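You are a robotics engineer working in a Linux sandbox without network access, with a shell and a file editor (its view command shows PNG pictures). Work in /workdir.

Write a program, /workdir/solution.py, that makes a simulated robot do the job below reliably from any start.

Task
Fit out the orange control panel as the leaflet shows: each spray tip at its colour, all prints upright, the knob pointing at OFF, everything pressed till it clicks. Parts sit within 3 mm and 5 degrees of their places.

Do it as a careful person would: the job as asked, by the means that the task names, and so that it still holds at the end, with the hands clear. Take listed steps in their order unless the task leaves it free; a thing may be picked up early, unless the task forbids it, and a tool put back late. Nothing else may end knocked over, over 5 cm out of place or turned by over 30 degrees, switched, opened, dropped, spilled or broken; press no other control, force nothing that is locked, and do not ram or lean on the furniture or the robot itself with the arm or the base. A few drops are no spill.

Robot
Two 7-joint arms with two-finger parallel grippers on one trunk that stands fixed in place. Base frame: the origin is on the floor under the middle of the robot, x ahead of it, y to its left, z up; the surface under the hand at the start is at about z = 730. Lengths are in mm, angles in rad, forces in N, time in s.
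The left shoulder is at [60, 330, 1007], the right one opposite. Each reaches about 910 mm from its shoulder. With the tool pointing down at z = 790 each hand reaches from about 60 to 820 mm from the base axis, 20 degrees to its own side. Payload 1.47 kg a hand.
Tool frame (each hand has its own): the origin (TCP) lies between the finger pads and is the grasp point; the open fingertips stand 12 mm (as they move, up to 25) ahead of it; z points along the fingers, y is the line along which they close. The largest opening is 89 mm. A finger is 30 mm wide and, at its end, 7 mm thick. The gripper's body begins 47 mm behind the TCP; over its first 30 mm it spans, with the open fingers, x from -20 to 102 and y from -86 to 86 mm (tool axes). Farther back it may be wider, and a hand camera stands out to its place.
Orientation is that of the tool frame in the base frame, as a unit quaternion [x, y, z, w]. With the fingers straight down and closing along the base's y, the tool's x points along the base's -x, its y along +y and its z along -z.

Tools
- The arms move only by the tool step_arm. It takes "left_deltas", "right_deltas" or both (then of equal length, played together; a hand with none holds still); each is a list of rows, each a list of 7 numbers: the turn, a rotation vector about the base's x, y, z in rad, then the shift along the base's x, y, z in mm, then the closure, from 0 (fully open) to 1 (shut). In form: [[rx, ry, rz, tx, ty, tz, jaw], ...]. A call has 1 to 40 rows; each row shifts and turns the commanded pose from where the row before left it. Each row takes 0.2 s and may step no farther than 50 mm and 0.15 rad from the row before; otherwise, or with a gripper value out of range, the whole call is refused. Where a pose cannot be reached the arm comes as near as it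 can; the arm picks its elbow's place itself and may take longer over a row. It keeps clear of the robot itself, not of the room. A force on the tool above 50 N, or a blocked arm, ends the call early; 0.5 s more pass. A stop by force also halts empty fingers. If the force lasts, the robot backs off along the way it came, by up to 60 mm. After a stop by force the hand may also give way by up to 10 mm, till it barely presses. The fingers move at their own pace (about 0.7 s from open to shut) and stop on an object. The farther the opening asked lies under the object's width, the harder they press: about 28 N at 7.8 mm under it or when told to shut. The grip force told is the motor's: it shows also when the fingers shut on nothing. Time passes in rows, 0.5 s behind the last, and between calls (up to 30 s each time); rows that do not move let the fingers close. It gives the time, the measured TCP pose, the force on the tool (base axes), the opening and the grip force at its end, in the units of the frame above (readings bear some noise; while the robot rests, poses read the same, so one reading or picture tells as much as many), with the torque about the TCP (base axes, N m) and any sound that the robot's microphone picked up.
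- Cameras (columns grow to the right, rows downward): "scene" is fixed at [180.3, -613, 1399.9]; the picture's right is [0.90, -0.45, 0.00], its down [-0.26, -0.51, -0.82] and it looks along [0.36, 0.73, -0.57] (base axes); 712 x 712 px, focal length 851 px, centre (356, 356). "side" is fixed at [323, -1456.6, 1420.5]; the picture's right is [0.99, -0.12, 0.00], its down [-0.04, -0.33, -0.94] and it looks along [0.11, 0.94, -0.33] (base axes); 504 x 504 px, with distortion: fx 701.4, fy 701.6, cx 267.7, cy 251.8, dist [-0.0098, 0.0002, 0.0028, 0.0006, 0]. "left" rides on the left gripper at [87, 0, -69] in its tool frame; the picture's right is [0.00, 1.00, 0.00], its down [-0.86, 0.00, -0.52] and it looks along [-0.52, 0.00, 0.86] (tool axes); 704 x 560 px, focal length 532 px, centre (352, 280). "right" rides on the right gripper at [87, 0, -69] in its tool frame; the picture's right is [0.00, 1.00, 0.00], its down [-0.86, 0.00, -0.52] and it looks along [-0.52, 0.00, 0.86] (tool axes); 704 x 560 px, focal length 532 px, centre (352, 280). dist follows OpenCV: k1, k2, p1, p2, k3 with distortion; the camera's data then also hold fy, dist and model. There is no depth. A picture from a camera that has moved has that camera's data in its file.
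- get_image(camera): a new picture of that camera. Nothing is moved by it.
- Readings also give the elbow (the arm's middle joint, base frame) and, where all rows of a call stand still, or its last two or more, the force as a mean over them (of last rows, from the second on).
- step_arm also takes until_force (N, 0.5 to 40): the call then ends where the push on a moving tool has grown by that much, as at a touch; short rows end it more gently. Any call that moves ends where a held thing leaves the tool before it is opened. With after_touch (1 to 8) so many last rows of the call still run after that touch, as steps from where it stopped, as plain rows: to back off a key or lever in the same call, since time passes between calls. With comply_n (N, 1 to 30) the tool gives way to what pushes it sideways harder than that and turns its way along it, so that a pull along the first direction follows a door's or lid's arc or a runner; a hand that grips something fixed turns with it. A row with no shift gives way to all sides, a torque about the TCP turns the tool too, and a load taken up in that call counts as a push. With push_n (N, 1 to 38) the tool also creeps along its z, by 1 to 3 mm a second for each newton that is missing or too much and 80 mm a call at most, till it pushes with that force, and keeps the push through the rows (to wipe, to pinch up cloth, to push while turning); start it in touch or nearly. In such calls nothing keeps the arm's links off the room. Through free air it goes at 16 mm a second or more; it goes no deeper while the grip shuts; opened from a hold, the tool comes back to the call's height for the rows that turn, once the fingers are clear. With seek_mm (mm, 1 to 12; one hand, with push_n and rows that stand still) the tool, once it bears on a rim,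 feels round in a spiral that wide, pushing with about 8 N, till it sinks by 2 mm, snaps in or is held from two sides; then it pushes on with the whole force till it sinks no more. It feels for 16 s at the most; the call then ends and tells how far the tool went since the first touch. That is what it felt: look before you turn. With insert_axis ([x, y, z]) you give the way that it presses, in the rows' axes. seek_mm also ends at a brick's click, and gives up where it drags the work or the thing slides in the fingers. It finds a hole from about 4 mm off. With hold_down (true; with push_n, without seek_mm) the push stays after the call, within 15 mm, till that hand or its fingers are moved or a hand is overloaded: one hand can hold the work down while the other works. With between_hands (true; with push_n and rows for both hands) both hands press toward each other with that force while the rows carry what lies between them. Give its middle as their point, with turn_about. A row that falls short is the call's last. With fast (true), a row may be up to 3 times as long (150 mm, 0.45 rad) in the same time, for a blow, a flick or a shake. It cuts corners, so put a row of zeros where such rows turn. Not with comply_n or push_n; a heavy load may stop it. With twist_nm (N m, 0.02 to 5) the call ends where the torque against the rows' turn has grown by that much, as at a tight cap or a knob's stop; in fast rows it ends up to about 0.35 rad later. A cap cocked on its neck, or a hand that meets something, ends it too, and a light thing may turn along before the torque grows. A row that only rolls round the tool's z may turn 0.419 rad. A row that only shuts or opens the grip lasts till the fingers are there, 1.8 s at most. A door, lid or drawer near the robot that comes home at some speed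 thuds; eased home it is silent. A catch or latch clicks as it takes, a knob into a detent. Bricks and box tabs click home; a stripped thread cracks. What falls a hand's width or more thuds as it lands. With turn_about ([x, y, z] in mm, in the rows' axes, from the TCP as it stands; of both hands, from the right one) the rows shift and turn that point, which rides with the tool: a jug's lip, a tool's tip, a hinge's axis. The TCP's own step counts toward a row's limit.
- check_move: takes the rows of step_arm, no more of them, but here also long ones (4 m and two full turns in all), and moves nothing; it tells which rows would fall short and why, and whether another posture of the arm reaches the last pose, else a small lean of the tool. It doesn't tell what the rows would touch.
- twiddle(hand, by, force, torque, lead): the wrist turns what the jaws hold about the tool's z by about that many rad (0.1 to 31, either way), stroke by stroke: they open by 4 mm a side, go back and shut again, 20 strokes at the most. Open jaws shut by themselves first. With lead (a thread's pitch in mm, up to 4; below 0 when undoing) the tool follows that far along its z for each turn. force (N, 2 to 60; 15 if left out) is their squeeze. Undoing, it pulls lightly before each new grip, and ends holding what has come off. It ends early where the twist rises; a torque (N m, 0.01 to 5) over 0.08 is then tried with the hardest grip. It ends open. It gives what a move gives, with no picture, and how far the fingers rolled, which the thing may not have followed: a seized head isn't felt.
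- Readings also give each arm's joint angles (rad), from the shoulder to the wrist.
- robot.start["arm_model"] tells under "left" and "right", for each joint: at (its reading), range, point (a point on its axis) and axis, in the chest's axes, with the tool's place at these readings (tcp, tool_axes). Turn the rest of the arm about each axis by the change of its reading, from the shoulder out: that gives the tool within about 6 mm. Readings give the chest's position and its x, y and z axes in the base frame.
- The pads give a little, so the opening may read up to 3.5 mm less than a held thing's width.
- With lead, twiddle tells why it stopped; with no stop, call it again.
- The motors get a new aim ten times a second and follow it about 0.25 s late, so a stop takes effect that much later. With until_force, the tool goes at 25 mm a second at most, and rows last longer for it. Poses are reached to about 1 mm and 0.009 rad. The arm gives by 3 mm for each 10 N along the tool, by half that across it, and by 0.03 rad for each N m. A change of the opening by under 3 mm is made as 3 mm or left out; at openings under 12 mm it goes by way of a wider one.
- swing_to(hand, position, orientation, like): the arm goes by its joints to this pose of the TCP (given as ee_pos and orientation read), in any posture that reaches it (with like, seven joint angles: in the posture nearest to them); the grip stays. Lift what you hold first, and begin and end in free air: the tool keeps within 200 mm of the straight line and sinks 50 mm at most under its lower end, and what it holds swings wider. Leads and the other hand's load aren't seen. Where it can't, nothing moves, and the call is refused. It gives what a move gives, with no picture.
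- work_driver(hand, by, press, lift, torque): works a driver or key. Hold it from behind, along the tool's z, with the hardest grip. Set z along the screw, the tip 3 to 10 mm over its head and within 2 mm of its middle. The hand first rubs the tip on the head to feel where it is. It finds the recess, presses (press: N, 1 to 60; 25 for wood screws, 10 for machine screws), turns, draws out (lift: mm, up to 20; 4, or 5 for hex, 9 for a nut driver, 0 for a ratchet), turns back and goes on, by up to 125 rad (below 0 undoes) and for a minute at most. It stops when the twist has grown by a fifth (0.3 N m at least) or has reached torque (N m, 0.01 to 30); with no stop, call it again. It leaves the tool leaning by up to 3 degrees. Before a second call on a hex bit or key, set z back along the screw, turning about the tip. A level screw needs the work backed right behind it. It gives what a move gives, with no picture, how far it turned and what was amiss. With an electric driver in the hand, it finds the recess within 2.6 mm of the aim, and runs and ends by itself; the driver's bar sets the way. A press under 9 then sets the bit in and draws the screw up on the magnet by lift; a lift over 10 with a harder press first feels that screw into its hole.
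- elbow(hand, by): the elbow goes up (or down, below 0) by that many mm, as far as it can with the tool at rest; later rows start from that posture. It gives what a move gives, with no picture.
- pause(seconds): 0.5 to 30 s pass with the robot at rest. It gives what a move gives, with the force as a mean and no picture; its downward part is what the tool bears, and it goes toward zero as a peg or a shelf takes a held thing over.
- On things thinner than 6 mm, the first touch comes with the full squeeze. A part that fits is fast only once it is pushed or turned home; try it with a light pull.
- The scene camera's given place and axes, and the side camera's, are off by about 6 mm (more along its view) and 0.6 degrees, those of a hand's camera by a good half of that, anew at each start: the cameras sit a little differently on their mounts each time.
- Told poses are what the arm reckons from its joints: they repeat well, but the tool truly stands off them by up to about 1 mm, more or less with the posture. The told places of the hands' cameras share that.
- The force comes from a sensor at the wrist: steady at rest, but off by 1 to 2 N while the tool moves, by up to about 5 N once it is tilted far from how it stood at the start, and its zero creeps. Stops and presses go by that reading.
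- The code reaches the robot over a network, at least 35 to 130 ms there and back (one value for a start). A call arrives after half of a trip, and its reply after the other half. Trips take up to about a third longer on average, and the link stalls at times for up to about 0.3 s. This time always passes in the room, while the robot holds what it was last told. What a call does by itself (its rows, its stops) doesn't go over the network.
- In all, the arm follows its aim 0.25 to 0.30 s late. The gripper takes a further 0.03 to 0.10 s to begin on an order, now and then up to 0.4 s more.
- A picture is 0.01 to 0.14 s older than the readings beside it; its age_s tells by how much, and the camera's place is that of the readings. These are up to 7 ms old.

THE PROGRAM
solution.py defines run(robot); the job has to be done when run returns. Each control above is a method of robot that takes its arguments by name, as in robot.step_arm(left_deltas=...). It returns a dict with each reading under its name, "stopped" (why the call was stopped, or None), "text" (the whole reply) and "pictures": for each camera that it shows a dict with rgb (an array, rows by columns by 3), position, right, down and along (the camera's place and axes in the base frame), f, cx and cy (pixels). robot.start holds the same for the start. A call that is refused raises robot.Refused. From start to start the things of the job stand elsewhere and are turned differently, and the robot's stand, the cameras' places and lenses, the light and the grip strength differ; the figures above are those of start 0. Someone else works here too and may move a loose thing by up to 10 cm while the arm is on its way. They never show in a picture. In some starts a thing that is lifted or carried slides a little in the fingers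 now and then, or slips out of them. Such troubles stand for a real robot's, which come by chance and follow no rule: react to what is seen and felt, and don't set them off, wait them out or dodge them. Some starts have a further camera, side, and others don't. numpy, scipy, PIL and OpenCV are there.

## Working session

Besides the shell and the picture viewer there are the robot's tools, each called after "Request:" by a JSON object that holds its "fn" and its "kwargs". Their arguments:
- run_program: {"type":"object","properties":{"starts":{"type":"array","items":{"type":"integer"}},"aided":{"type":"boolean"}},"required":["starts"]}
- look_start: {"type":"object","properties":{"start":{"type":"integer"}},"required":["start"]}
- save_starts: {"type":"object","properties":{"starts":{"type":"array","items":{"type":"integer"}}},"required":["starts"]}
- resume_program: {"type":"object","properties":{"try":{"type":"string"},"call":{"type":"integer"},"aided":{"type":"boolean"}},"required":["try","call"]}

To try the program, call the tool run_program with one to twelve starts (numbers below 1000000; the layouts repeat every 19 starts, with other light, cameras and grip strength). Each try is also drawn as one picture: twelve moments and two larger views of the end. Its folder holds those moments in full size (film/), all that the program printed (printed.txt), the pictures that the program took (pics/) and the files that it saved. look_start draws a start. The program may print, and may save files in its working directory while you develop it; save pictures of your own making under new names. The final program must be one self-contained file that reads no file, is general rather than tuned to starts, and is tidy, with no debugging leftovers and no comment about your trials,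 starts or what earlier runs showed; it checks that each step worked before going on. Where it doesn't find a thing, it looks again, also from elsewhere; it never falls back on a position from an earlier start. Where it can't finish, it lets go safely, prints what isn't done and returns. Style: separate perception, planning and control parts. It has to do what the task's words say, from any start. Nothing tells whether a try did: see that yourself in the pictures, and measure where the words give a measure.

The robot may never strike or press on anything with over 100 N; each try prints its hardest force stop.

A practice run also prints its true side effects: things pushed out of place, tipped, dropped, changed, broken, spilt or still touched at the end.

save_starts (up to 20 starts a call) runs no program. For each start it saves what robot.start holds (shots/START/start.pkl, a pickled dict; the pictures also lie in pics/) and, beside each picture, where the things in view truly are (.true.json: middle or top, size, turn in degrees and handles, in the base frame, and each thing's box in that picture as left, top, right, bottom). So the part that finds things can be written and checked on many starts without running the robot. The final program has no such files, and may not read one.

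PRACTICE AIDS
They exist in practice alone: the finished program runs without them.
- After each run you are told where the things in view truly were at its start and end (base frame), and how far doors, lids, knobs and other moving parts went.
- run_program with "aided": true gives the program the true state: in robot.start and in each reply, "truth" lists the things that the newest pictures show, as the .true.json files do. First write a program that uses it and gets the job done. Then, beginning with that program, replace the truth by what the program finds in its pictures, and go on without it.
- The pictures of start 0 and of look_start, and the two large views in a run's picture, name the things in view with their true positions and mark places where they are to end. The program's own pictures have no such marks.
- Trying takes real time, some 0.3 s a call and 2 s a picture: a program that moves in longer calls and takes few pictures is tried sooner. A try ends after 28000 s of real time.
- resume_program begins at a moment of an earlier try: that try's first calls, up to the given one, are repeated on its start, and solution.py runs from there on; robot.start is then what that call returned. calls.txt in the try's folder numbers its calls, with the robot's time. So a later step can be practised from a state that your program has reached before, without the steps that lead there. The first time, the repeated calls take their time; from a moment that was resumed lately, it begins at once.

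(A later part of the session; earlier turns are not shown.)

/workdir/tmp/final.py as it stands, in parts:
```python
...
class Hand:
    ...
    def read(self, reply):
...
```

```bash
cd /workdir && cat dev/lib.py && cat dev/final.py && diff <(cat tmp/final_038.py) <(cat src/*.py | grep -v 'note(') | head -150
```

```text
import pickle,sys,glob,time,os,json
_src=''.join(open(f).read() for f in sorted(glob.glob('/workdir/src/*.py')))
exec(compile(_src,'ALL','exec'))
def note(*a): pass
open('/workdir/tmp/ALL.py','w').write(_src)
np.set_printoptions(precision=2,suppress=True,linewidth=170)
def middle_of(x): return x.middle
def rundir(s):
    return sorted(d for d in glob.glob(f'/workdir/runs/0*_start{s}') if os.path.exists(d+'/log.pkl') and int(d.split('/')[-1][:3])>=8)[0]
def loadlog(s): return pickle.load(open(rundir(s)+'/log.pkl','rb'))
def told(pic):
    return frame(Rotation.from_matrix(np.array([pic['right'],pic['down'],pic['along']]).T).as_matrix(),pic['position'])
def tr(D,name): return [t for t in D['truth'] if name in t['name']]
def kind_of(t):
    for k in KINDS:
        if all(w in t['name'] for w in k.name.split()) and t['name']!='control panel': return k
def mounts(): return pickle.load(open('/workdir/tmp/mounts.pkl','rb'))
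def loadviews(s,tags=('survey',),calibrated=True):
    D=loadlog(s); cams={h:Camera() for h in ('left','right')}
    if calibrated:
        C=mounts()
        for h in cams: cams[h].mount=C[s,h][0]
    V=[View(l['pic'],l['pose'],l['opening'],cams[l['hand']]) for l in D['log'] if l['tag'] in tags]
    for c in cams.values(): learn_tint(c,[v for v in V if v.camera is c])
    return D,V,cams
def show(m): return np.ascontiguousarray(m[::-1,::-1])
KN={k.name:k for k in KINDS}
def loadbench(s):
    f=f'/workdir/tmp/bench{s}.pkl'
    P,R,wall,leaf,S=pickle.load(open(f'/workdir/tmp/scene{s}.pkl','rb'))
    TR=pickle.load(open('/workdir/tmp/truth.pkl','rb'))
    b=Bench(Room(wall,leaf),P,R)
    for n,p in TR[s][1:]:
        c=[Sighting(KN[n],q,sc) for m,q,sc in S if m==n and np.linalg.norm(middle_of(Sighting(KN[n],q,0))-middle_of(Sighting(KN[n],p,0)))<7]
        x=c[0] if c else Sighting(KN[n],p,0)
        if KN[n].has_print: x.pose=p
        b.loose.append(x)
    b.clutter=Clutter.__new__(Clutter)
    if not os.path.exists(f):
        D,V,cams=loadviews(s,('survey','panel'))
        pickle.dump(np.float16(Clutter(V,b.things(),(b.room.distance(MAP_POINTS)>8)&(MAP_POINTS[...,0]>250)).gaps),open(f,'wb'))
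    b.clutter.gaps=np.float32(pickle.load(open(f,'rb')))
    st=pickle.load(open(f'/workdir/shots/{s}/start.pkl','rb'))
    arms={h:ArmPlanner(Kinematics(st['arm_model'][h],np.array(st['chest position'],float)),b.room) for h in ('left','right')}
    for a,o in (('left','right'),('right','left')): arms[a].parked_arm=arms[o].outline(arms[o].rest_posture)
    return b,arms
def pitch_of(g):
    z=g.pose[:3,2]
    if g.is_rough: return 'E%d_%d'%(round(np.degrees(np.arccos(abs(g.pose[2,1]).clip(0,1)))),g.width)
    return int(round(np.degrees(np.arctan2(g.pose[2,0],-g.pose[2,2]))))
def runviews(run):
    d=glob.glob(f'/workdir/runs/{run}*')[0]; out={}
    files={int(os.path.basename(f).split('_')[0]):f for f in glob.glob(d+'/pics/*.png') if not os.path.basename(f).startswith('000')}
    f=open(d+'/views.pkl','rb'); recs=[]
    while True:
        try: recs.append(pickle.load(f))
        except EOFError: break
    loads={}
    for (c,h,tool,op,mount,tint,*ld),k in zip(recs,sorted(files)):
        out[c]=(files[k],tool,op,Camera(mount,tint)); loads[c]=Load(KN[ld[0][0]],*ld[0][1:]) if ld and ld[0] else None
    def get(c):
        f,tool,op,cam=out[c]; j=json.load(open(f[:-4]+'.json')); j['rgb']=cv2.imread(f)[:,:,::-1].copy()
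        return View(j,tool,op,cam)
    get.calls=sorted(out); get.dir=d; get.loads=loads
    return get
def state(run,c):
    d=glob.glob(f'/workdir/runs/{run}*')[0]
    cs=sorted(int(os.path.basename(f)[5:-4]) for f in glob.glob(d+'/state*.pkl')); return pickle.load(open(d+'/state%d.pkl'%max(x for x in cs if x<=c),'rb'))
def crop(v,things=(),centre=None,r=110,out=440,gamma=.6,label=''):
    c=v.project(np.asarray(centre if centre is not None else things[0][1][:3,3],float)); k=out/(2*r)
    M=np.array([[k,0,out/2-k*(c[0]-.5)-.5],[0,k,out/2-k*(c[1]-.5)-.5]])
    im=cv2.warpAffine((255*(v.picture.rgb()/255).clip(0,1)**gamma).astype(np.uint8)[...,::-1].copy(),M,(out,out),flags=cv2.INTER_CUBIC)
    for sh,p in things:
        for u in v.edges_of(sh,p)[1]: cv2.circle(im,tuple(np.int32((u-c)*k+out/2)),0,(0,255,0),-1)
    cv2.putText(im,str(label),(5,18),0,.55,(255,255,0),1)
    return im
def sheet(tiles,n=4,f='/workdir/tmp/m1.jpg'):
    tiles=list(tiles)
    while len(tiles)%n: tiles.append(0*tiles[0])
    cv2.imwrite(f,np.vstack([np.hstack(tiles[i:i+n]) for i in range(0,len(tiles),n)]),[1,90])

def benchat(run,c):
    S=state(run,c); d=glob.glob(f'/workdir/runs/{run}*')[0]; b=Bench(Room(S.get('edge',245),S['wall'],S['leaf']),S['panel'],S['rack'])
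    b.loose=[Sighting(KN[n],p,s) for n,p,s in S['loose']]; b.steps=leaflet_steps([n.split()[0] for n,_,_ in S['seats'][-5:]])
    for s,(n,f,h) in zip(b.seats,S['seats']): s.filled,s.home=f,h
    def cl(f):
        x=Clutter.__new__(Clutter); g=np.load(f'{d}/{f}'); x.gaps=g['h'] if 'h' in g else np.uint8(np.where(g['g']==255,255,g['g']*.75+.5)); x.gaps=np.pad(x.gaps,((0,0),(len(MAP_X)-x.gaps.shape[1],0),(0,0)),constant_values=255); return x
    b.clutter=cl(S.get('clutter','clutter.npz')); b.first_clutter=cl(S.get('first') or S.get('clutter','clutter.npz'))
    st=pickle.load(open('/workdir/shots/%d/start.pkl'%(int(d.split('start')[-1])%19),'rb'))
    arms={h:ArmPlanner(Kinematics(st['arm_model'][h],np.array(st['chest position'],float)),b.room) for h in ('left','right')}
    for a,o in (('left','right'),('right','left')): arms[a].parked_arm=arms[o].outline(arms[o].rest_posture)
    return b,arms
def dots(im,v,shape,pose,cc,r,col=(0,255,0)):
    out=im.shape[0]
    for u in v.edges_of(shape,pose)[1]: cv2.circle(im,tuple(np.int32((u-cc)*out/(2*r)+out/2)),1,col,-1)
def inhand(get,c,r=130,out=480,pose=None):
    v=get(c); L=get.loads[c]; k=L.kind
    if pose is None: pose=sight_in_hand(L,v)
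    p=v.tool@pose; im=crop(v,[],p[:3,3],r=r,out=out,label=c); sh=Squashed(k.shape,(v.opening+.3)/k.shape.head.width[0]) if k.is_soft else k.shape
    dots(im,v,sh,p,v.project(p[:3,3]),r); return im

def picviews(run,cams,opening=FULL_OPENING):
    d=glob.glob(f'/workdir/runs/{run}*')[0]
    F={int(os.path.basename(f).split('_')[0]):f for f in glob.glob(d+'/pics/*.json') if not os.path.basename(f).startswith('000')}
    def get(c,op=opening):
        j=json.load(open(F[c])); j['rgb']=cv2.imread(F[c][:-5]+'.png')[:,:,::-1].copy()
        return View(j,told(j)@inverse(CAMERA_MOUNT),op,Camera(*cams['left' if 'left' in F[c] else 'right'][:2]))
    get.calls=sorted(F); return get
import glob,re,ast,sys
parts=[]
for f in sorted(glob.glob('/workdir/src/*.py')):
    s=''.join(l for l in open(f) if not l.lstrip().startswith('note('))
    parts.append(s.strip('\n'))
s='\n\n\n'.join(parts)+'\n'
s=re.sub(r'\n{4,}','\n\n\n',s)
open(sys.argv[1] if len(sys.argv)>1 else '/workdir/solution.py','w').write(s)
t=ast.parse(s)
for i,l in enumerate(s.split('\n'),1):
    if len(l)>120: print('LONG',i,len(l),l.strip()[:60])
    if re.search(r'\bnote\(|pitch_of|traceback',l): print('DEBUG',i,l)
words=re.findall(r'\w+',s)
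from collections import Counter
c=Counter(words)
for n in ast.walk(t):
    names=[]
    if isinstance(n,(ast.FunctionDef,ast.ClassDef)): names=[n.name]
    elif isinstance(n,ast.Name) and isinstance(n.ctx,ast.Store): names=[n.id]
    elif isinstance(n,ast.Attribute) and isinstance(n.ctx,ast.Store): names=[n.attr]
    elif isinstance(n,ast.alias): names=[n.asname or n.name]
    for x in names:
        if c[x]<2: print('UNUSED',x)
    if isinstance(n,ast.FunctionDef):
        loads={m.id for m in ast.walk(n) if isinstance(m,ast.Name) and isinstance(m.ctx,ast.Load)}
        st={m.id for m in ast.walk(n) if isinstance(m,ast.Name) and isinstance(m.ctx,ast.Store)}|{a.arg for a in n.args.args}
        u=st-loads-{'_','self','cls'}
        if u: print('LOCAL',n.name,u)
print(len(s.split('\n')),'lines')
999a1000
> 
1028a1030,1035
> def end_for_end(kind, pose, axis):
>     """The pose, turned half round an axis through the middle of the head, which then looks much the same."""
>     middle = carry(pose, (0, 0, (kind.shape.head.low + kind.shape.head.high) / 2))
>     return shift(*middle) @ turn(*np.pi * axis) @ shift(*-middle) @ pose
> 
> 
1039a1047,1048
>     if abs(seen.pose[2, 2]) < 0.5:
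>         seen = better_of(seen, sight([end_for_end(kind, seen.pose, UP)], 6))
1071c1080
<     """The part's pose in the tool frame. It may have slid along the pads from where it was."""
---
>     """The part's pose in the tool frame. It may have slid along the pads, or have been taken the wrong way round."""
1077d1085
<     fit = fit_edges(shape, pose, [view], (1.5, 0.3, 0.4, 0.005, 0.02, spin), (6, 4, 3, 2, 1.5), axes)
1079c1087,1091
<     def surprise(twist):
---
>     def fit_from(guess, freedom=(3, 0.3, 3, 0.02, 0.1, spin)):
>         return fit_edges(shape, guess, [view], freedom, (6, 4, 3, 2, 1.5), axes)
> 
>     def merit(fit):
>         twist = twist_between(pose, fit.pose)
1081c1093
<         return min(0.025 * way ** 2, 0.12 + 0.004 * way)
---
>         return fit.support - min(0.025 * way ** 2, 0.12 + 0.004 * way, 0.25)
1087,1091c1099,1103
<     merits = np.array([edge_likeness(shape, guess, view, slides) for guess in guesses])
<     slid = max((fit_edges(shape, moved(guesses[k], slides[merits[k].argmax()]), [view],
<                           (3, 0.3, 3, 0.02, 0.1, spin), (6, 4, 3, 2, 1.5), axes)
<                 for k in np.argsort(-merits.max(1))[:4]), key=lambda other: other.support)
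<     fit = max(fit, slid, key=lambda other: other.support - surprise(twist_between(pose, other.pose)))
---
>     scores = np.array([edge_likeness(shape, guess, view, slides) for guess in guesses])
>     slid = max((fit_from(moved(guesses[k], slides[scores[k].argmax()])) for k in np.argsort(-scores.max(1))[:4]),
>                key=lambda fit: fit.support)
>     fit = max(fit_from(pose, (1.5, 0.3, 0.4, 0.005, 0.02, spin)), slid, fit_from(end_for_end(kind, pose, closing)),
>               key=merit)
1246c1258
<     """A sighting of the kind if it has dropped into a hole of the panel, or stuck on its way in."""
---
>     """A sighting of the kind if it has dropped into its seat, stuck on its way in, or stands there on its head."""
1249c1261
<     return sight_at(kind, guesses, views, 6, LEANING)
---
>     return sight_at(kind, guesses + [home @ kind.inverted], views, 6, LEANING)
1921,1922d1932
< 
< 
```

```bash
cd /workdir && python3 dev/final.py && cp solution.py tmp/final_040.py && python3 -c "import ast;ast.parse(open('solution.py').read())" && grep -n "open(\|pickle\|truth" solution.py | head; ls runs/038_start99 runs/038_start99/pics | head -20; ls runs/038_start99/pics | grep -E '^9[5-8]'
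```

```text
LOCAL read_labels {'row'}
UNUSED run
UNUSED __str__
2641 lines
runs/038_start99:
calls.txt
film
film.png
pics
printed.txt
solution.py

runs/038_start99/pics:
000_left.json
000_left.png
000_right.json
000_right.png
000_scene.json
000_scene.png
000_side.json
000_side.png
007_left.json
007_left.png
011_left.json
953_left.json
953_left.png
956_left.json
956_left.png
970_left.json
970_left.png
973_left.json
973_left.png
976_left.json
976_left.png
```

Request:
{"fn": "run_program", "kwargs": {"starts": [103,104,105,106,107,108,109,110,111,112,113,114]}}

```text
start 103: the program ran to its end; ended at 1620 s after 1014 calls; force stops 0; side effects: none; picture: runs/040_start103/film.png
truly, at the start (base frame, mm): control panel middle [672.0, 151.0, 753.0], turned -90.0 degrees; grommet middle [685.0, 439.0, 737.0], turned -88.0 degrees; red spray tip middle [679.0, -35.0, 750.0], turned -90.0 degrees; grommet middle [661.0, 376.0, 737.0], turned 74.0 degrees; yellow spray tip middle [471.0, -137.0, 741.0], turned 53.0 degrees; grommet middle [559.0, 298.0, 737.0], turned 48.0 degrees; green spray tip middle [835.0, -51.0, 741.0], turned 23.0 degrees; grommet middle [780.0, 293.0, 737.0], turned -53.0 degrees; white spray tip middle [514.0, 6.0, 741.0], turned -20.0 degrees; grommet middle [779.0, 404.0, 737.0], turned -7.0 degrees; black spray tip middle [635.0, -35.0, 750.0], turned -90.0 degrees; pressure gauge middle [366.0, 22.0, 743.0], turned -6.0 degrees; hour meter middle [404.0, 320.0, 742.0], turned -72.0 degrees; blue indicator middle [608.0, 492.0, 741.0], turned 57.0 degrees; rocker unit middle [783.0, 167.0, 744.0], turned 14.0 degrees; soap knob middle [535.0, 210.0, 739.0], turned 57.0 degrees
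truly, at the end (base frame, mm): control panel middle [672.0, 151.0, 753.0], turned -91.0 degrees; grommet middle [711.0, 99.0, 765.0], turned 138.0 degrees; red spray tip middle [714.0, 255.0, 772.0], turned 164.0 degrees; grommet middle [714.0, 255.0, 765.0], turned 57.0 degrees; yellow spray tip middle [713.0, 203.0, 772.0], turned -167.0 degrees; grommet middle [713.0, 203.0, 765.0], turned 95.0 degrees; green spray tip middle [712.0, 151.0, 772.0], turned -179.0 degrees; grommet middle [710.0, 47.0, 765.0], turned -142.0 degrees; white spray tip middle [711.0, 99.0, 772.0], turned -180.0 degrees; grommet middle [712.0, 151.0, 765.0], turned 38.0 degrees; black spray tip middle [710.0, 47.0, 772.0], turned -167.0 degrees; pressure gauge middle [640.0, 254.0, 762.0], turned -91.0 degrees; hour meter middle [638.0, 188.0, 761.0], turned -91.0 degrees; blue indicator middle [637.0, 136.0, 766.0], turned 74.0 degrees; rocker unit middle [637.0, 94.0, 763.0], turned -91.0 degrees; soap knob middle [635.0, 42.0, 774.0], turned -91.0 degrees
Setback: the grommet slipped out of the fingers.
The panel is fitted out.

start 104: the program ran to its end; ended at 2088 s after 1204 calls; force stops 0; side effects: none; picture: runs/040_start104/film.png
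truly, at the start (base frame, mm): control panel middle [663.0, 128.0, 753.0], turned -87.0 degrees; grommet middle [520.0, -11.0, 737.0], turned 77.0 degrees; red spray tip middle [684.0, -117.0, 741.0], turned -73.0 degrees; grommet middle [773.0, 257.0, 737.0], turned 2.0 degrees; yellow spray tip middle [415.0, 2.0, 741.0], turned 2.0 degrees; grommet middle [533.0, 110.0, 737.0], turned 118.0 degrees; green spray tip middle [780.0, -11.0, 741.0], turned 8.0 degrees; grommet middle [688.0, 325.0, 737.0], turned 164.0 degrees; white spray tip middle [590.0, -123.0, 741.0], turned 42.0 degrees; grommet middle [530.0, 317.0, 737.0], turned -139.0 degrees; black spray tip middle [633.0, -118.0, 741.0], turned -21.0 degrees; pressure gauge middle [421.0, -67.0, 743.0], turned -53.0 degrees; hour meter middle [435.0, 69.0, 742.0], turned 123.0 degrees; blue indicator middle [377.0, 302.0, 741.0], turned -180.0 degrees; rocker unit middle [435.0, 264.0, 744.0], turned -74.0 degrees; soap knob middle [526.0, 228.0, 739.0], turned -119.0 degrees
truly, at the end (base frame, mm): control panel middle [666.0, 137.0, 753.0], turned -87.0 degrees; grommet middle [700.0, 243.0, 765.0], turned 69.0 degrees; red spray tip middle [700.0, 243.0, 772.0], turned 119.0 degrees; grommet middle [708.0, 87.0, 765.0], turned 55.0 degrees; yellow spray tip middle [703.0, 191.0, 772.0], turned -178.0 degrees; grommet middle [703.0, 191.0, 765.0], turned -57.0 degrees; green spray tip middle [705.0, 139.0, 772.0], turned 172.0 degrees; grommet middle [711.0, 35.0, 765.0], turned 0.0 degrees; white spray tip middle [708.0, 87.0, 772.0], turned 168.0 degrees; grommet middle [705.0, 139.0, 765.0], turned 86.0 degrees; black spray tip middle [711.0, 35.0, 772.0], turned -91.0 degrees; pressure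 gauge middle [626.0, 237.0, 762.0], turned -89.0 degrees; hour meter middle [630.0, 171.0, 761.0], turned -87.0 degrees; blue indicator middle [632.0, 119.0, 766.0], turned 69.0 degrees; rocker unit middle [634.0, 77.0, 763.0], turned -87.0 degrees; soap knob middle [637.0, 25.0, 774.0], turned -88.0 degrees
Setback: the indicator isn't where it was.
Setback: the indicator slipped out of the fingers.
The panel is fitted out.

start 105: the program ran to its end; ended at 1550 s after 967 calls; force stops 0; side effects: none; picture: runs/040_start105/film.png
truly, at the start (base frame, mm): control panel middle [590.0, 143.0, 753.0], turned -85.0 degrees; grommet middle [397.0, 206.0, 737.0], turned 129.0 degrees; red spray tip middle [629.0, -85.0, 750.0], turned -90.0 degrees; grommet middle [733.0, 267.0, 737.0], turned 121.0 degrees; yellow spray tip middle [466.0, 64.0, 741.0], turned 39.0 degrees; grommet middle [452.0, 123.0, 737.0], turned 60.0 degrees; green spray tip middle [747.0, -124.0, 741.0], turned -16.0 degrees; grommet middle [671.0, 383.0, 737.0], turned -170.0 degrees; white spray tip middle [515.0, -52.0, 741.0], turned -169.0 degrees; grommet middle [581.0, 451.0, 737.0], turned 53.0 degrees; black spray tip middle [685.0, -157.0, 741.0], turned 11.0 degrees; pressure gauge middle [427.0, -127.0, 743.0], turned 161.0 degrees; hour meter middle [464.0, 217.0, 742.0], turned -65.0 degrees; blue indicator middle [698.0, 429.0, 741.0], turned 10.0 degrees; rocker unit middle [495.0, 416.0, 744.0], turned -170.0 degrees; soap knob middle [416.0, -16.0, 739.0], turned -68.0 degrees
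truly, at the end (base frame, mm): control panel middle [597.0, 139.0, 753.0], turned -85.0 degrees; grommet middle [637.0, 143.0, 765.0], turned -151.0 degrees; red spray tip middle [628.0, 246.0, 772.0], turned 138.0 degrees; grommet middle [633.0, 195.0, 765.0], turned 169.0 degrees; yellow spray tip middle [633.0, 195.0, 772.0], turned -86.0 degrees; grommet middle [628.0, 246.0, 765.0], turned -65.0 degrees; green spray tip middle [637.0, 143.0, 772.0], turned -83.0 degrees; grommet middle [641.0, 91.0, 765.0], turned -32.0 degrees; white spray tip middle [641.0, 91.0, 772.0], turned -93.0 degrees; grommet middle [646.0, 39.0, 765.0], turned -167.0 degrees; black spray tip middle [646.0, 39.0, 772.0], turned -92.0 degrees; pressure gauge middle [555.0, 238.0, 762.0], turned -83.0 degrees; hour meter middle [560.0, 172.0, 761.0], turned -85.0 degrees; blue indicator middle [565.0, 120.0, 766.0], turned -100.0 degrees; rocker unit middle [568.0, 79.0, 763.0], turned -85.0 degrees; soap knob middle [573.0, 27.0, 774.0], turned -85.0 degrees
The panel is fitted out.

start 106: the program ran to its end; ended at 3603 s after 2118 calls; force stops 0; side effects: none; picture: runs/040_start106/film.png
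truly, at the start (base frame, mm): control panel middle [626.0, 131.0, 753.0], turned -93.0 degrees; grommet middle [457.0, 296.0, 737.0], turned 156.0 degrees; red spray tip middle [629.0, -85.0, 750.0], turned -90.0 degrees; grommet middle [742.0, 120.0, 737.0], turned -168.0 degrees; yellow spray tip middle [436.0, -146.0, 741.0], turned 24.0 degrees; grommet middle [386.0, 132.0, 737.0], turned 72.0 degrees; green spray tip middle [744.0, -127.0, 741.0], turned 133.0 degrees; grommet middle [346.0, 185.0, 737.0], turned -124.0 degrees; white spray tip middle [467.0, -10.0, 741.0], turned -172.0 degrees; grommet middle [671.0, 333.0, 737.0], turned -125.0 degrees; black spray tip middle [581.0, -54.0, 741.0], turned -23.0 degrees; pressure gauge middle [446.0, 58.0, 743.0], turned -66.0 degrees; hour meter middle [373.0, -3.0, 742.0], turned -86.0 degrees; blue indicator middle [550.0, 322.0, 741.0], turned 171.0 degrees; rocker unit middle [746.0, 42.0, 744.0], turned -112.0 degrees; soap knob middle [459.0, 143.0, 739.0], turned 99.0 degrees
truly, at the end (base frame, mm): control panel middle [629.0, 136.0, 753.0], turned -94.0 degrees; grommet middle [665.0, 81.0, 765.0], turned -148.0 degrees; red spray tip middle [677.0, 237.0, 772.0], turned 143.0 degrees; grommet middle [661.0, 29.0, 765.0], turned 57.0 degrees; yellow spray tip middle [673.0, 185.0, 772.0], turned -94.0 degrees; grommet middle [677.0, 237.0, 765.0], turned -172.0 degrees; green spray tip middle [450.0, -317.0, 741.0], turned -45.0 degrees; grommet middle [669.0, 133.0, 765.0], turned -124.0 degrees; white spray tip middle [665.0, 81.0, 772.0], turned -67.0 degrees; grommet middle [673.0, 185.0, 765.0], turned 146.0 degrees; black spray tip middle [661.0, 29.0, 772.0], turned -30.0 degrees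; pressure gauge middle [603.0, 240.0, 762.0], turned -94.0 degrees; hour meter middle [598.0, 174.0, 761.0], turned -94.0 degrees; blue indicator middle [594.0, 123.0, 766.0], turned 128.0 degrees; rocker unit middle [591.0, 81.0, 763.0], turned -94.0 degrees; soap knob middle [587.0, 29.0, 774.0], turned -94.0 degrees
Setback: the green tip slipped out of the fingers.
Setback: the black tip slipped out of the fingers.
Setback: the green tip slipped out of the fingers.
Setback: no part can be brought to the green tip at (0, 40) on the panel.
Setback: no part can be brought to the green tip at (0, 40) on the panel.
Setback: no part can be brought to the green tip at (0, 40) on the panel.
Setback: no part can be brought to the green tip at (0, 40) on the panel.
Setback: no part can be brought to the green tip at (0, 40) on the panel.
Setback: no part can be brought to the green tip at (0, 40) on the panel.
Setback: no part can be brought to the green tip at (0, 40) on the panel.
Setback: no part can be brought to the green tip at (0, 40) on the panel.
Not done: the green tip at (0, 40) on the panel.

start 107: the program ran to its end; ended at 2580 s after 1480 calls; force stops 0; side effects: none; picture: runs/040_start107/film.png
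truly, at the start (base frame, mm): control panel middle [636.0, 191.0, 753.0], turned -89.0 degrees; grommet middle [706.0, 492.0, 737.0], turned 127.0 degrees; red spray tip middle [679.0, -35.0, 750.0], turned -90.0 degrees; grommet middle [468.0, 152.0, 737.0], turned -115.0 degrees; yellow spray tip middle [556.0, 2.0, 741.0], turned 74.0 degrees; grommet middle [693.0, 408.0, 737.0], turned -82.0 degrees; green spray tip middle [764.0, -37.0, 742.0], turned -4.0 degrees; grommet middle [784.0, 266.0, 737.0], turned -112.0 degrees; white spray tip middle [591.0, -35.0, 750.0], turned -90.0 degrees; grommet middle [527.0, 284.0, 737.0], turned 17.0 degrees; black spray tip middle [607.0, -89.0, 741.0], turned -47.0 degrees; pressure gauge middle [445.0, -46.0, 743.0], turned 38.0 degrees; hour meter middle [440.0, 64.0, 742.0], turned 131.0 degrees; blue indicator middle [746.0, 363.0, 741.0], turned -45.0 degrees; rocker unit middle [631.0, 439.0, 744.0], turned 76.0 degrees; soap knob middle [510.0, 86.0, 739.0], turned -160.0 degrees
truly, at the end (base frame, mm): control panel middle [635.0, 191.0, 753.0], turned -91.0 degrees; grommet middle [826.0, 371.0, 741.0], turned -94.0 degrees; red spray tip middle [679.0, -35.0, 750.0], turned -90.0 degrees; grommet middle [677.0, 295.0, 765.0], turned 157.0 degrees; yellow spray tip middle [556.0, 2.0, 741.0], turned 74.0 degrees; grommet middle [675.0, 191.0, 765.0], turned 69.0 degrees; green spray tip middle [764.0, -37.0, 742.0], turned -4.0 degrees; grommet middle [675.0, 139.0, 765.0], turned 144.0 degrees; white spray tip middle [591.0, -35.0, 750.0], turned -90.0 degrees; grommet middle [676.0, 243.0, 765.0], turned 36.0 degrees; black spray tip middle [607.0, -89.0, 741.0], turned -47.0 degrees; pressure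 gauge middle [445.0, -46.0, 743.0], turned 38.0 degrees; hour meter middle [440.0, 64.0, 742.0], turned 131.0 degrees; blue indicator middle [746.0, 363.0, 741.0], turned -45.0 degrees; rocker unit middle [631.0, 439.0, 744.0], turned 76.0 degrees; soap knob middle [510.0, 86.0, 739.0], turned -160.0 degrees
Setback: the grommet slipped out of the fingers.
Setback: no part can be brought to the grommet at (104, 40) on the panel.
Setback: no part can be brought to the grommet at (104, 40) on the panel.
Setback: no part can be brought to the grommet at (104, 40) on the panel.
Setback: no part can be brought to the grommet at (104, 40) on the panel.
Setback: no part can be brought to the grommet at (104, 40) on the panel.
Setback: no part can be brought to the grommet at (104, 40) on the panel.
Setback: no part can be brought to the grommet at (104, 40) on the panel.
Setback: no part can be brought to the grommet at (104, 40) on the panel.
Not done: the grommet at (104, 40) on the panel; the meter at (-36, -34) on the panel; the gauge at (-102, -34) on the panel; the rocker at (58, -34) on the panel; the indicator at (16, -34) on the panel; the knob at (110, -34) on the panel; the red tip at (-104, 40) on the panel; the yellow tip at (-52, 40) on the panel; the green tip at (0, 40) on the panel; the white tip at (52, 40) on the panel; the black tip at (104, 40) on the panel.

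start 108: the program ran to its end; ended at 1566 s after 980 calls; force stops 0; side effects: none; picture: runs/040_start108/film.png
truly, at the start (base frame, mm): control panel middle [612.0, 186.0, 753.0], turned -88.0 degrees; grommet middle [307.0, 305.0, 737.0], turned -43.0 degrees; red spray tip middle [636.0, -73.0, 741.0], turned -67.0 degrees; grommet middle [586.0, 390.0, 737.0], turned 50.0 degrees; yellow spray tip middle [333.0, 55.0, 741.0], turned 60.0 degrees; grommet middle [744.0, 131.0, 737.0], turned 132.0 degrees; green spray tip middle [745.0, -105.0, 741.0], turned 0.0 degrees; grommet middle [725.0, 234.0, 737.0], turned -117.0 degrees; white spray tip middle [478.0, -120.0, 741.0], turned -127.0 degrees; grommet middle [488.0, 332.0, 737.0], turned -168.0 degrees; black spray tip middle [566.0, -94.0, 741.0], turned -58.0 degrees; pressure gauge middle [367.0, 130.0, 743.0], turned 27.0 degrees; hour meter middle [494.0, 18.0, 742.0], turned 12.0 degrees; blue indicator middle [434.0, 92.0, 741.0], turned -55.0 degrees; rocker unit middle [741.0, 76.0, 744.0], turned -175.0 degrees; soap knob middle [495.0, 180.0, 739.0], turned 6.0 degrees
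truly, at the end (base frame, mm): control panel middle [618.0, 188.0, 753.0], turned -88.0 degrees; grommet middle [662.0, 86.0, 765.0], turned 96.0 degrees; red spray tip middle [654.0, 294.0, 772.0], turned 162.0 degrees; grommet middle [654.0, 294.0, 765.0], turned 129.0 degrees; yellow spray tip middle [656.0, 242.0, 772.0], turned 62.0 degrees; grommet middle [660.0, 138.0, 765.0], turned 19.0 degrees; green spray tip middle [658.0, 190.0, 772.0], turned 171.0 degrees; grommet middle [658.0, 190.0, 765.0], turned 62.0 degrees; white spray tip middle [660.0, 138.0, 772.0], turned 78.0 degrees; grommet middle [656.0, 242.0, 765.0], turned -106.0 degrees; black spray tip middle [662.0, 86.0, 772.0], turned -87.0 degrees; pressure gauge middle [580.0, 289.0, 762.0], turned -88.0 degrees; hour meter middle [583.0, 223.0, 761.0], turned -88.0 degrees; blue indicator middle [585.0, 171.0, 766.0], turned 53.0 degrees; rocker unit middle [586.0, 129.0, 763.0], turned -88.0 degrees; soap knob middle [589.0, 77.0, 774.0], turned -88.0 degrees
The panel is fitted out.

start 109: the program ran to its end; ended at 1759 s after 1018 calls; force stops 0; side effects: none; picture: runs/040_start109/film.png
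truly, at the start (base frame, mm): control panel middle [628.0, 115.0, 753.0], turned -89.0 degrees; grommet middle [542.0, 341.0, 737.0], turned 3.0 degrees; red spray tip middle [692.0, -122.0, 741.0], turned -31.0 degrees; grommet middle [699.0, 428.0, 737.0], turned -142.0 degrees; yellow spray tip middle [497.0, -85.0, 750.0], turned -90.0 degrees; grommet middle [565.0, 398.0, 737.0], turned -168.0 degrees; green spray tip middle [742.0, -34.0, 741.0], turned 147.0 degrees; grommet middle [425.0, 316.0, 737.0], turned 21.0 degrees; white spray tip middle [466.0, -156.0, 741.0], turned 176.0 degrees; grommet middle [658.0, 319.0, 737.0], turned -180.0 degrees; black spray tip middle [585.0, -85.0, 750.0], turned -90.0 degrees; pressure gauge middle [439.0, 110.0, 743.0], turned -153.0 degrees; hour meter middle [308.0, -17.0, 742.0], turned -122.0 degrees; blue indicator middle [407.0, 229.0, 741.0], turned 90.0 degrees; rocker unit middle [737.0, 133.0, 744.0], turned 119.0 degrees; soap knob middle [488.0, -5.0, 739.0], turned -27.0 degrees
truly, at the end (base frame, mm): control panel middle [624.0, 111.0, 753.0], turned -90.0 degrees; grommet middle [664.0, 111.0, 765.0], turned 154.0 degrees; red spray tip middle [664.0, 215.0, 772.0], turned -153.0 degrees; grommet middle [664.0, 7.0, 765.0], turned 25.0 degrees; yellow spray tip middle [664.0, 163.0, 772.0], turned -30.0 degrees; grommet middle [664.0, 59.0, 765.0], turned -30.0 degrees; green spray tip middle [664.0, 111.0, 772.0], turned 172.0 degrees; grommet middle [664.0, 163.0, 765.0], turned 52.0 degrees; white spray tip middle [664.0, 59.0, 772.0], turned -179.0 degrees; grommet middle [664.0, 215.0, 765.0], turned -44.0 degrees; black spray tip middle [664.0, 7.0, 772.0], turned 76.0 degrees;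 pressure gauge middle [590.0, 213.0, 762.0], turned -92.0 degrees; hour meter middle [590.0, 147.0, 761.0], turned -90.0 degrees; blue indicator middle [590.0, 95.0, 766.0], turned 74.0 degrees; rocker unit middle [590.0, 53.0, 763.0], turned -90.0 degrees; soap knob middle [590.0, 1.0, 774.0], turned -90.0 degrees
The panel is fitted out.

start 110: the program ran to its end; ended at 1834 s after 1113 calls; force stops 0; side effects: none; picture: runs/040_start110/film.png
truly, at the start (base frame, mm): control panel middle [652.0, 144.0, 753.0], turned -88.0 degrees; grommet middle [458.0, -26.0, 737.0], turned -104.0 degrees; red spray tip middle [654.0, -121.0, 741.0], turned 27.0 degrees; grommet middle [397.0, 397.0, 737.0], turned -7.0 degrees; yellow spray tip middle [497.0, -204.0, 741.0], turned -68.0 degrees; grommet middle [485.0, 258.0, 737.0], turned 98.0 degrees; green spray tip middle [722.0, -40.0, 741.0], turned -120.0 degrees; grommet middle [648.0, 338.0, 737.0], turned -70.0 degrees; white spray tip middle [541.0, -85.0, 750.0], turned -90.0 degrees; grommet middle [407.0, 303.0, 737.0], turned 128.0 degrees; black spray tip middle [593.0, -54.0, 741.0], turned 173.0 degrees; pressure gauge middle [447.0, 123.0, 743.0], turned 166.0 degrees; hour meter middle [408.0, 46.0, 742.0], turned 153.0 degrees; blue indicator middle [586.0, 418.0, 741.0], turned -136.0 degrees; rocker unit middle [519.0, 320.0, 744.0], turned -133.0 degrees; soap knob middle [510.0, 26.0, 739.0], turned -90.0 degrees
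truly, at the end (base frame, mm): control panel middle [649.0, 146.0, 753.0], turned -88.0 degrees; grommet middle [685.0, 251.0, 765.0], turned -114.0 degrees; red spray tip middle [685.0, 251.0, 772.0], turned 142.0 degrees; grommet middle [692.0, 43.0, 765.0], turned -79.0 degrees; yellow spray tip middle [687.0, 199.0, 772.0], turned -178.0 degrees; grommet middle [687.0, 199.0, 765.0], turned 54.0 degrees; green spray tip middle [689.0, 147.0, 772.0], turned 170.0 degrees; grommet middle [690.0, 95.0, 765.0], turned 7.0 degrees; white spray tip middle [690.0, 95.0, 772.0], turned 47.0 degrees; grommet middle [689.0, 147.0, 765.0], turned 72.0 degrees; black spray tip middle [692.0, 43.0, 772.0], turned -157.0 degrees; pressure gauge middle [611.0, 246.0, 762.0], turned -88.0 degrees; hour meter middle [613.0, 180.0, 761.0], turned -88.0 degrees; blue indicator middle [615.0, 128.0, 766.0], turned -155.0 degrees; rocker unit middle [617.0, 87.0, 763.0], turned -88.0 degrees; soap knob middle [619.0, 35.0, 774.0], turned -88.0 degrees
The panel is fitted out.

start 111: the program ran to its end; ended at 1742 s after 1101 calls; force stops 0; side effects: none; picture: runs/040_start111/film.png
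truly, at the start (base frame, mm): control panel middle [668.0, 108.0, 753.0], turned -82.0 degrees; grommet middle [522.0, 391.0, 737.0], turned 63.0 degrees; red spray tip middle [629.0, -85.0, 750.0], turned -90.0 degrees; grommet middle [490.0, 118.0, 737.0], turned -122.0 degrees; yellow spray tip middle [497.0, -85.0, 750.0], turned -90.0 degrees; grommet middle [654.0, 355.0, 737.0], turned -127.0 degrees; green spray tip middle [673.0, -85.0, 750.0], turned -90.0 degrees; grommet middle [539.0, 311.0, 737.0], turned 142.0 degrees; white spray tip middle [541.0, -85.0, 750.0], turned -90.0 degrees; grommet middle [717.0, 304.0, 737.0], turned 144.0 degrees; black spray tip middle [585.0, -85.0, 750.0], turned -90.0 degrees; pressure gauge middle [410.0, 125.0, 743.0], turned 51.0 degrees; hour meter middle [715.0, -142.0, 742.0], turned 123.0 degrees; blue indicator middle [595.0, 343.0, 741.0], turned 50.0 degrees; rocker unit middle [344.0, 20.0, 744.0], turned -6.0 degrees; soap knob middle [474.0, 332.0, 739.0], turned -137.0 degrees
truly, at the end (base frame, mm): control panel middle [667.0, 109.0, 753.0], turned -83.0 degrees; grommet middle [720.0, 11.0, 765.0], turned -94.0 degrees; red spray tip middle [693.0, 217.0, 772.0], turned -158.0 degrees; grommet middle [693.0, 217.0, 765.0], turned -24.0 degrees; yellow spray tip middle [700.0, 166.0, 772.0], turned 113.0 degrees; grommet middle [713.0, 63.0, 765.0], turned 16.0 degrees; green spray tip middle [707.0, 114.0, 772.0], turned 4.0 degrees; grommet middle [700.0, 166.0, 765.0], turned 97.0 degrees; white spray tip middle [713.0, 63.0, 772.0], turned 110.0 degrees; grommet middle [707.0, 114.0, 765.0], turned 47.0 degrees; black spray tip middle [720.0, 11.0, 772.0], turned 19.0 degrees; pressure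 gauge middle [620.0, 206.0, 762.0], turned -81.0 degrees; hour meter middle [629.0, 140.0, 761.0], turned -83.0 degrees; blue indicator middle [635.0, 89.0, 766.0], turned -84.0 degrees; rocker unit middle [641.0, 47.0, 763.0], turned -83.0 degrees; soap knob middle [647.0, -4.0, 774.0], turned -82.0 degrees
Setback: the grommet isn't where it was.
Setback: the gauge slipped out of the fingers.
The panel is fitted out.

start 112: the program ran to its end; ended at 1695 s after 1041 calls; force stops 0; side effects: none; picture: runs/040_start112/film.png
truly, at the start (base frame, mm): control panel middle [624.0, 155.0, 753.0], turned -91.0 degrees; grommet middle [672.0, 478.0, 737.0], turned -24.0 degrees; red spray tip middle [630.0, -77.0, 741.0], turned -97.0 degrees; grommet middle [294.0, 309.0, 737.0], turned -94.0 degrees; yellow spray tip middle [351.0, 14.0, 741.0], turned 96.0 degrees; grommet middle [613.0, 375.0, 737.0], turned -30.0 degrees; green spray tip middle [691.0, -99.0, 741.0], turned -51.0 degrees; grommet middle [676.0, 423.0, 737.0], turned -137.0 degrees; white spray tip middle [541.0, -35.0, 750.0], turned -90.0 degrees; grommet middle [712.0, 368.0, 737.0], turned -120.0 degrees; black spray tip middle [585.0, -35.0, 750.0], turned -90.0 degrees; pressure gauge middle [418.0, 73.0, 743.0], turned 35.0 degrees; hour meter middle [369.0, 206.0, 742.0], turned -62.0 degrees; blue indicator middle [494.0, 359.0, 741.0], turned -169.0 degrees; rocker unit middle [418.0, 284.0, 744.0], turned 148.0 degrees; soap knob middle [496.0, 75.0, 739.0], turned 25.0 degrees
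truly, at the end (base frame, mm): control panel middle [625.0, 157.0, 753.0], turned -87.0 degrees; grommet middle [668.0, 107.0, 765.0], turned 100.0 degrees; red spray tip middle [660.0, 263.0, 772.0], turned -168.0 degrees; grommet middle [671.0, 55.0, 765.0], turned 30.0 degrees; yellow spray tip middle [663.0, 211.0, 772.0], turned -176.0 degrees; grommet middle [665.0, 159.0, 765.0], turned -58.0 degrees; green spray tip middle [665.0, 159.0, 772.0], turned -176.0 degrees; grommet middle [663.0, 211.0, 765.0], turned 152.0 degrees; white spray tip middle [668.0, 107.0, 772.0], turned -72.0 degrees; grommet middle [660.0, 263.0, 765.0], turned 35.0 degrees; black spray tip middle [671.0, 55.0, 772.0], turned -76.0 degrees; pressure gauge middle [586.0, 257.0, 762.0], turned -87.0 degrees; hour meter middle [590.0, 191.0, 761.0], turned -87.0 degrees; blue indicator middle [592.0, 139.0, 766.0], turned -101.0 degrees; rocker unit middle [595.0, 97.0, 763.0], turned -87.0 degrees; soap knob middle [597.0, 45.0, 774.0], turned -87.0 degrees
Setback: the grommet isn't where it was.
The panel is fitted out.

start 113: the program ran to its end; ended at 1773 s after 1051 calls; force stops 0; side effects: none; picture: runs/040_start113/film.png
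truly, at the start (base frame, mm): control panel middle [649.0, 122.0, 753.0], turned -75.0 degrees; grommet middle [442.0, 78.0, 737.0], turned 166.0 degrees; red spray tip middle [646.0, -126.0, 741.0], turned -111.0 degrees; grommet middle [618.0, 381.0, 737.0], turned -48.0 degrees; yellow spray tip middle [323.0, -106.0, 741.0], turned -29.0 degrees; grommet middle [411.0, 168.0, 737.0], turned 35.0 degrees; green spray tip middle [750.0, -131.0, 741.0], turned 163.0 degrees; grommet middle [522.0, 327.0, 737.0], turned 96.0 degrees; white spray tip middle [541.0, -85.0, 750.0], turned -90.0 degrees; grommet middle [408.0, 283.0, 737.0], turned -71.0 degrees; black spray tip middle [591.0, -117.0, 741.0], turned 173.0 degrees; pressure gauge middle [283.0, 211.0, 743.0], turned -102.0 degrees; hour meter middle [522.0, -141.0, 742.0], turned 118.0 degrees; blue indicator middle [370.0, 105.0, 741.0], turned -111.0 degrees; rocker unit middle [426.0, -23.0, 744.0], turned 34.0 degrees; soap knob middle [490.0, 131.0, 739.0], turned -114.0 degrees
truly, at the end (base frame, mm): control panel middle [645.0, 119.0, 753.0], turned -76.0 degrees; grommet middle [658.0, 230.0, 765.0], turned 68.0 degrees; red spray tip middle [658.0, 230.0, 772.0], turned -176.0 degrees; grommet middle [709.0, 28.0, 765.0], turned 130.0 degrees; yellow spray tip middle [671.0, 179.0, 772.0], turned -150.0 degrees; grommet middle [671.0, 179.0, 765.0], turned 35.0 degrees; green spray tip middle [684.0, 129.0, 772.0], turned -177.0 degrees; grommet middle [684.0, 129.0, 765.0], turned -173.0 degrees; white spray tip middle [696.0, 79.0, 772.0], turned -3.0 degrees; grommet middle [696.0, 79.0, 765.0], turned 81.0 degrees; black spray tip middle [709.0, 28.0, 772.0], turned -63.0 degrees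; pressure gauge middle [587.0, 210.0, 762.0], turned -76.0 degrees; hour meter middle [603.0, 146.0, 761.0], turned -76.0 degrees; blue indicator middle [616.0, 96.0, 766.0], turned -92.0 degrees; rocker unit middle [626.0, 55.0, 763.0], turned -76.0 degrees; soap knob middle [639.0, 4.0, 774.0], turned -76.0 degrees
The panel is fitted out.

start 114: the program ran to its end; ended at 1520 s after 932 calls; force stops 0; side effects: none; picture: runs/040_start114/film.png
truly, at the start (base frame, mm): control panel middle [620.0, 115.0, 753.0], turned -90.0 degrees; grommet middle [398.0, -16.0, 737.0], turned 142.0 degrees; red spray tip middle [629.0, -85.0, 750.0], turned -90.0 degrees; grommet middle [402.0, 286.0, 737.0], turned -139.0 degrees; yellow spray tip middle [430.0, -126.0, 741.0], turned 36.0 degrees; grommet middle [723.0, 89.0, 737.0], turned -174.0 degrees; green spray tip middle [726.0, -155.0, 741.0], turned -180.0 degrees; grommet middle [402.0, 151.0, 737.0], turned 76.0 degrees; white spray tip middle [528.0, -122.0, 741.0], turned -113.0 degrees; grommet middle [329.0, 312.0, 737.0], turned 113.0 degrees; black spray tip middle [567.0, -153.0, 741.0], turned 63.0 degrees; pressure gauge middle [474.0, 122.0, 743.0], turned 89.0 degrees; hour meter middle [472.0, 13.0, 742.0], turned 162.0 degrees; blue indicator middle [538.0, 411.0, 741.0], turned 89.0 degrees; rocker unit middle [493.0, 299.0, 744.0], turned 122.0 degrees; soap knob middle [486.0, 201.0, 739.0], turned -45.0 degrees
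truly, at the end (base frame, mm): control panel middle [618.0, 116.0, 753.0], turned -91.0 degrees; grommet middle [660.0, 219.0, 765.0], turned 49.0 degrees; red spray tip middle [660.0, 219.0, 772.0], turned 0.0 degrees; grommet middle [658.0, 115.0, 765.0], turned -112.0 degrees; yellow spray tip middle [659.0, 167.0, 772.0], turned -92.0 degrees; grommet middle [656.0, 11.0, 765.0], turned 82.0 degrees; green spray tip middle [658.0, 115.0, 772.0], turned 169.0 degrees; grommet middle [659.0, 167.0, 765.0], turned 15.0 degrees; white spray tip middle [657.0, 63.0, 772.0], turned 145.0 degrees; grommet middle [657.0, 63.0, 765.0], turned 68.0 degrees; black spray tip middle [656.0, 11.0, 772.0], turned 52.0 degrees; pressure gauge middle [586.0, 218.0, 762.0], turned -91.0 degrees; hour meter middle [585.0, 152.0, 761.0], turned -91.0 degrees; blue indicator middle [584.0, 100.0, 766.0], turned 149.0 degrees; rocker unit middle [583.0, 58.0, 763.0], turned -91.0 degrees; soap knob middle [582.0, 7.0, 774.0], turned -91.0 degrees
The panel is fitted out.
```

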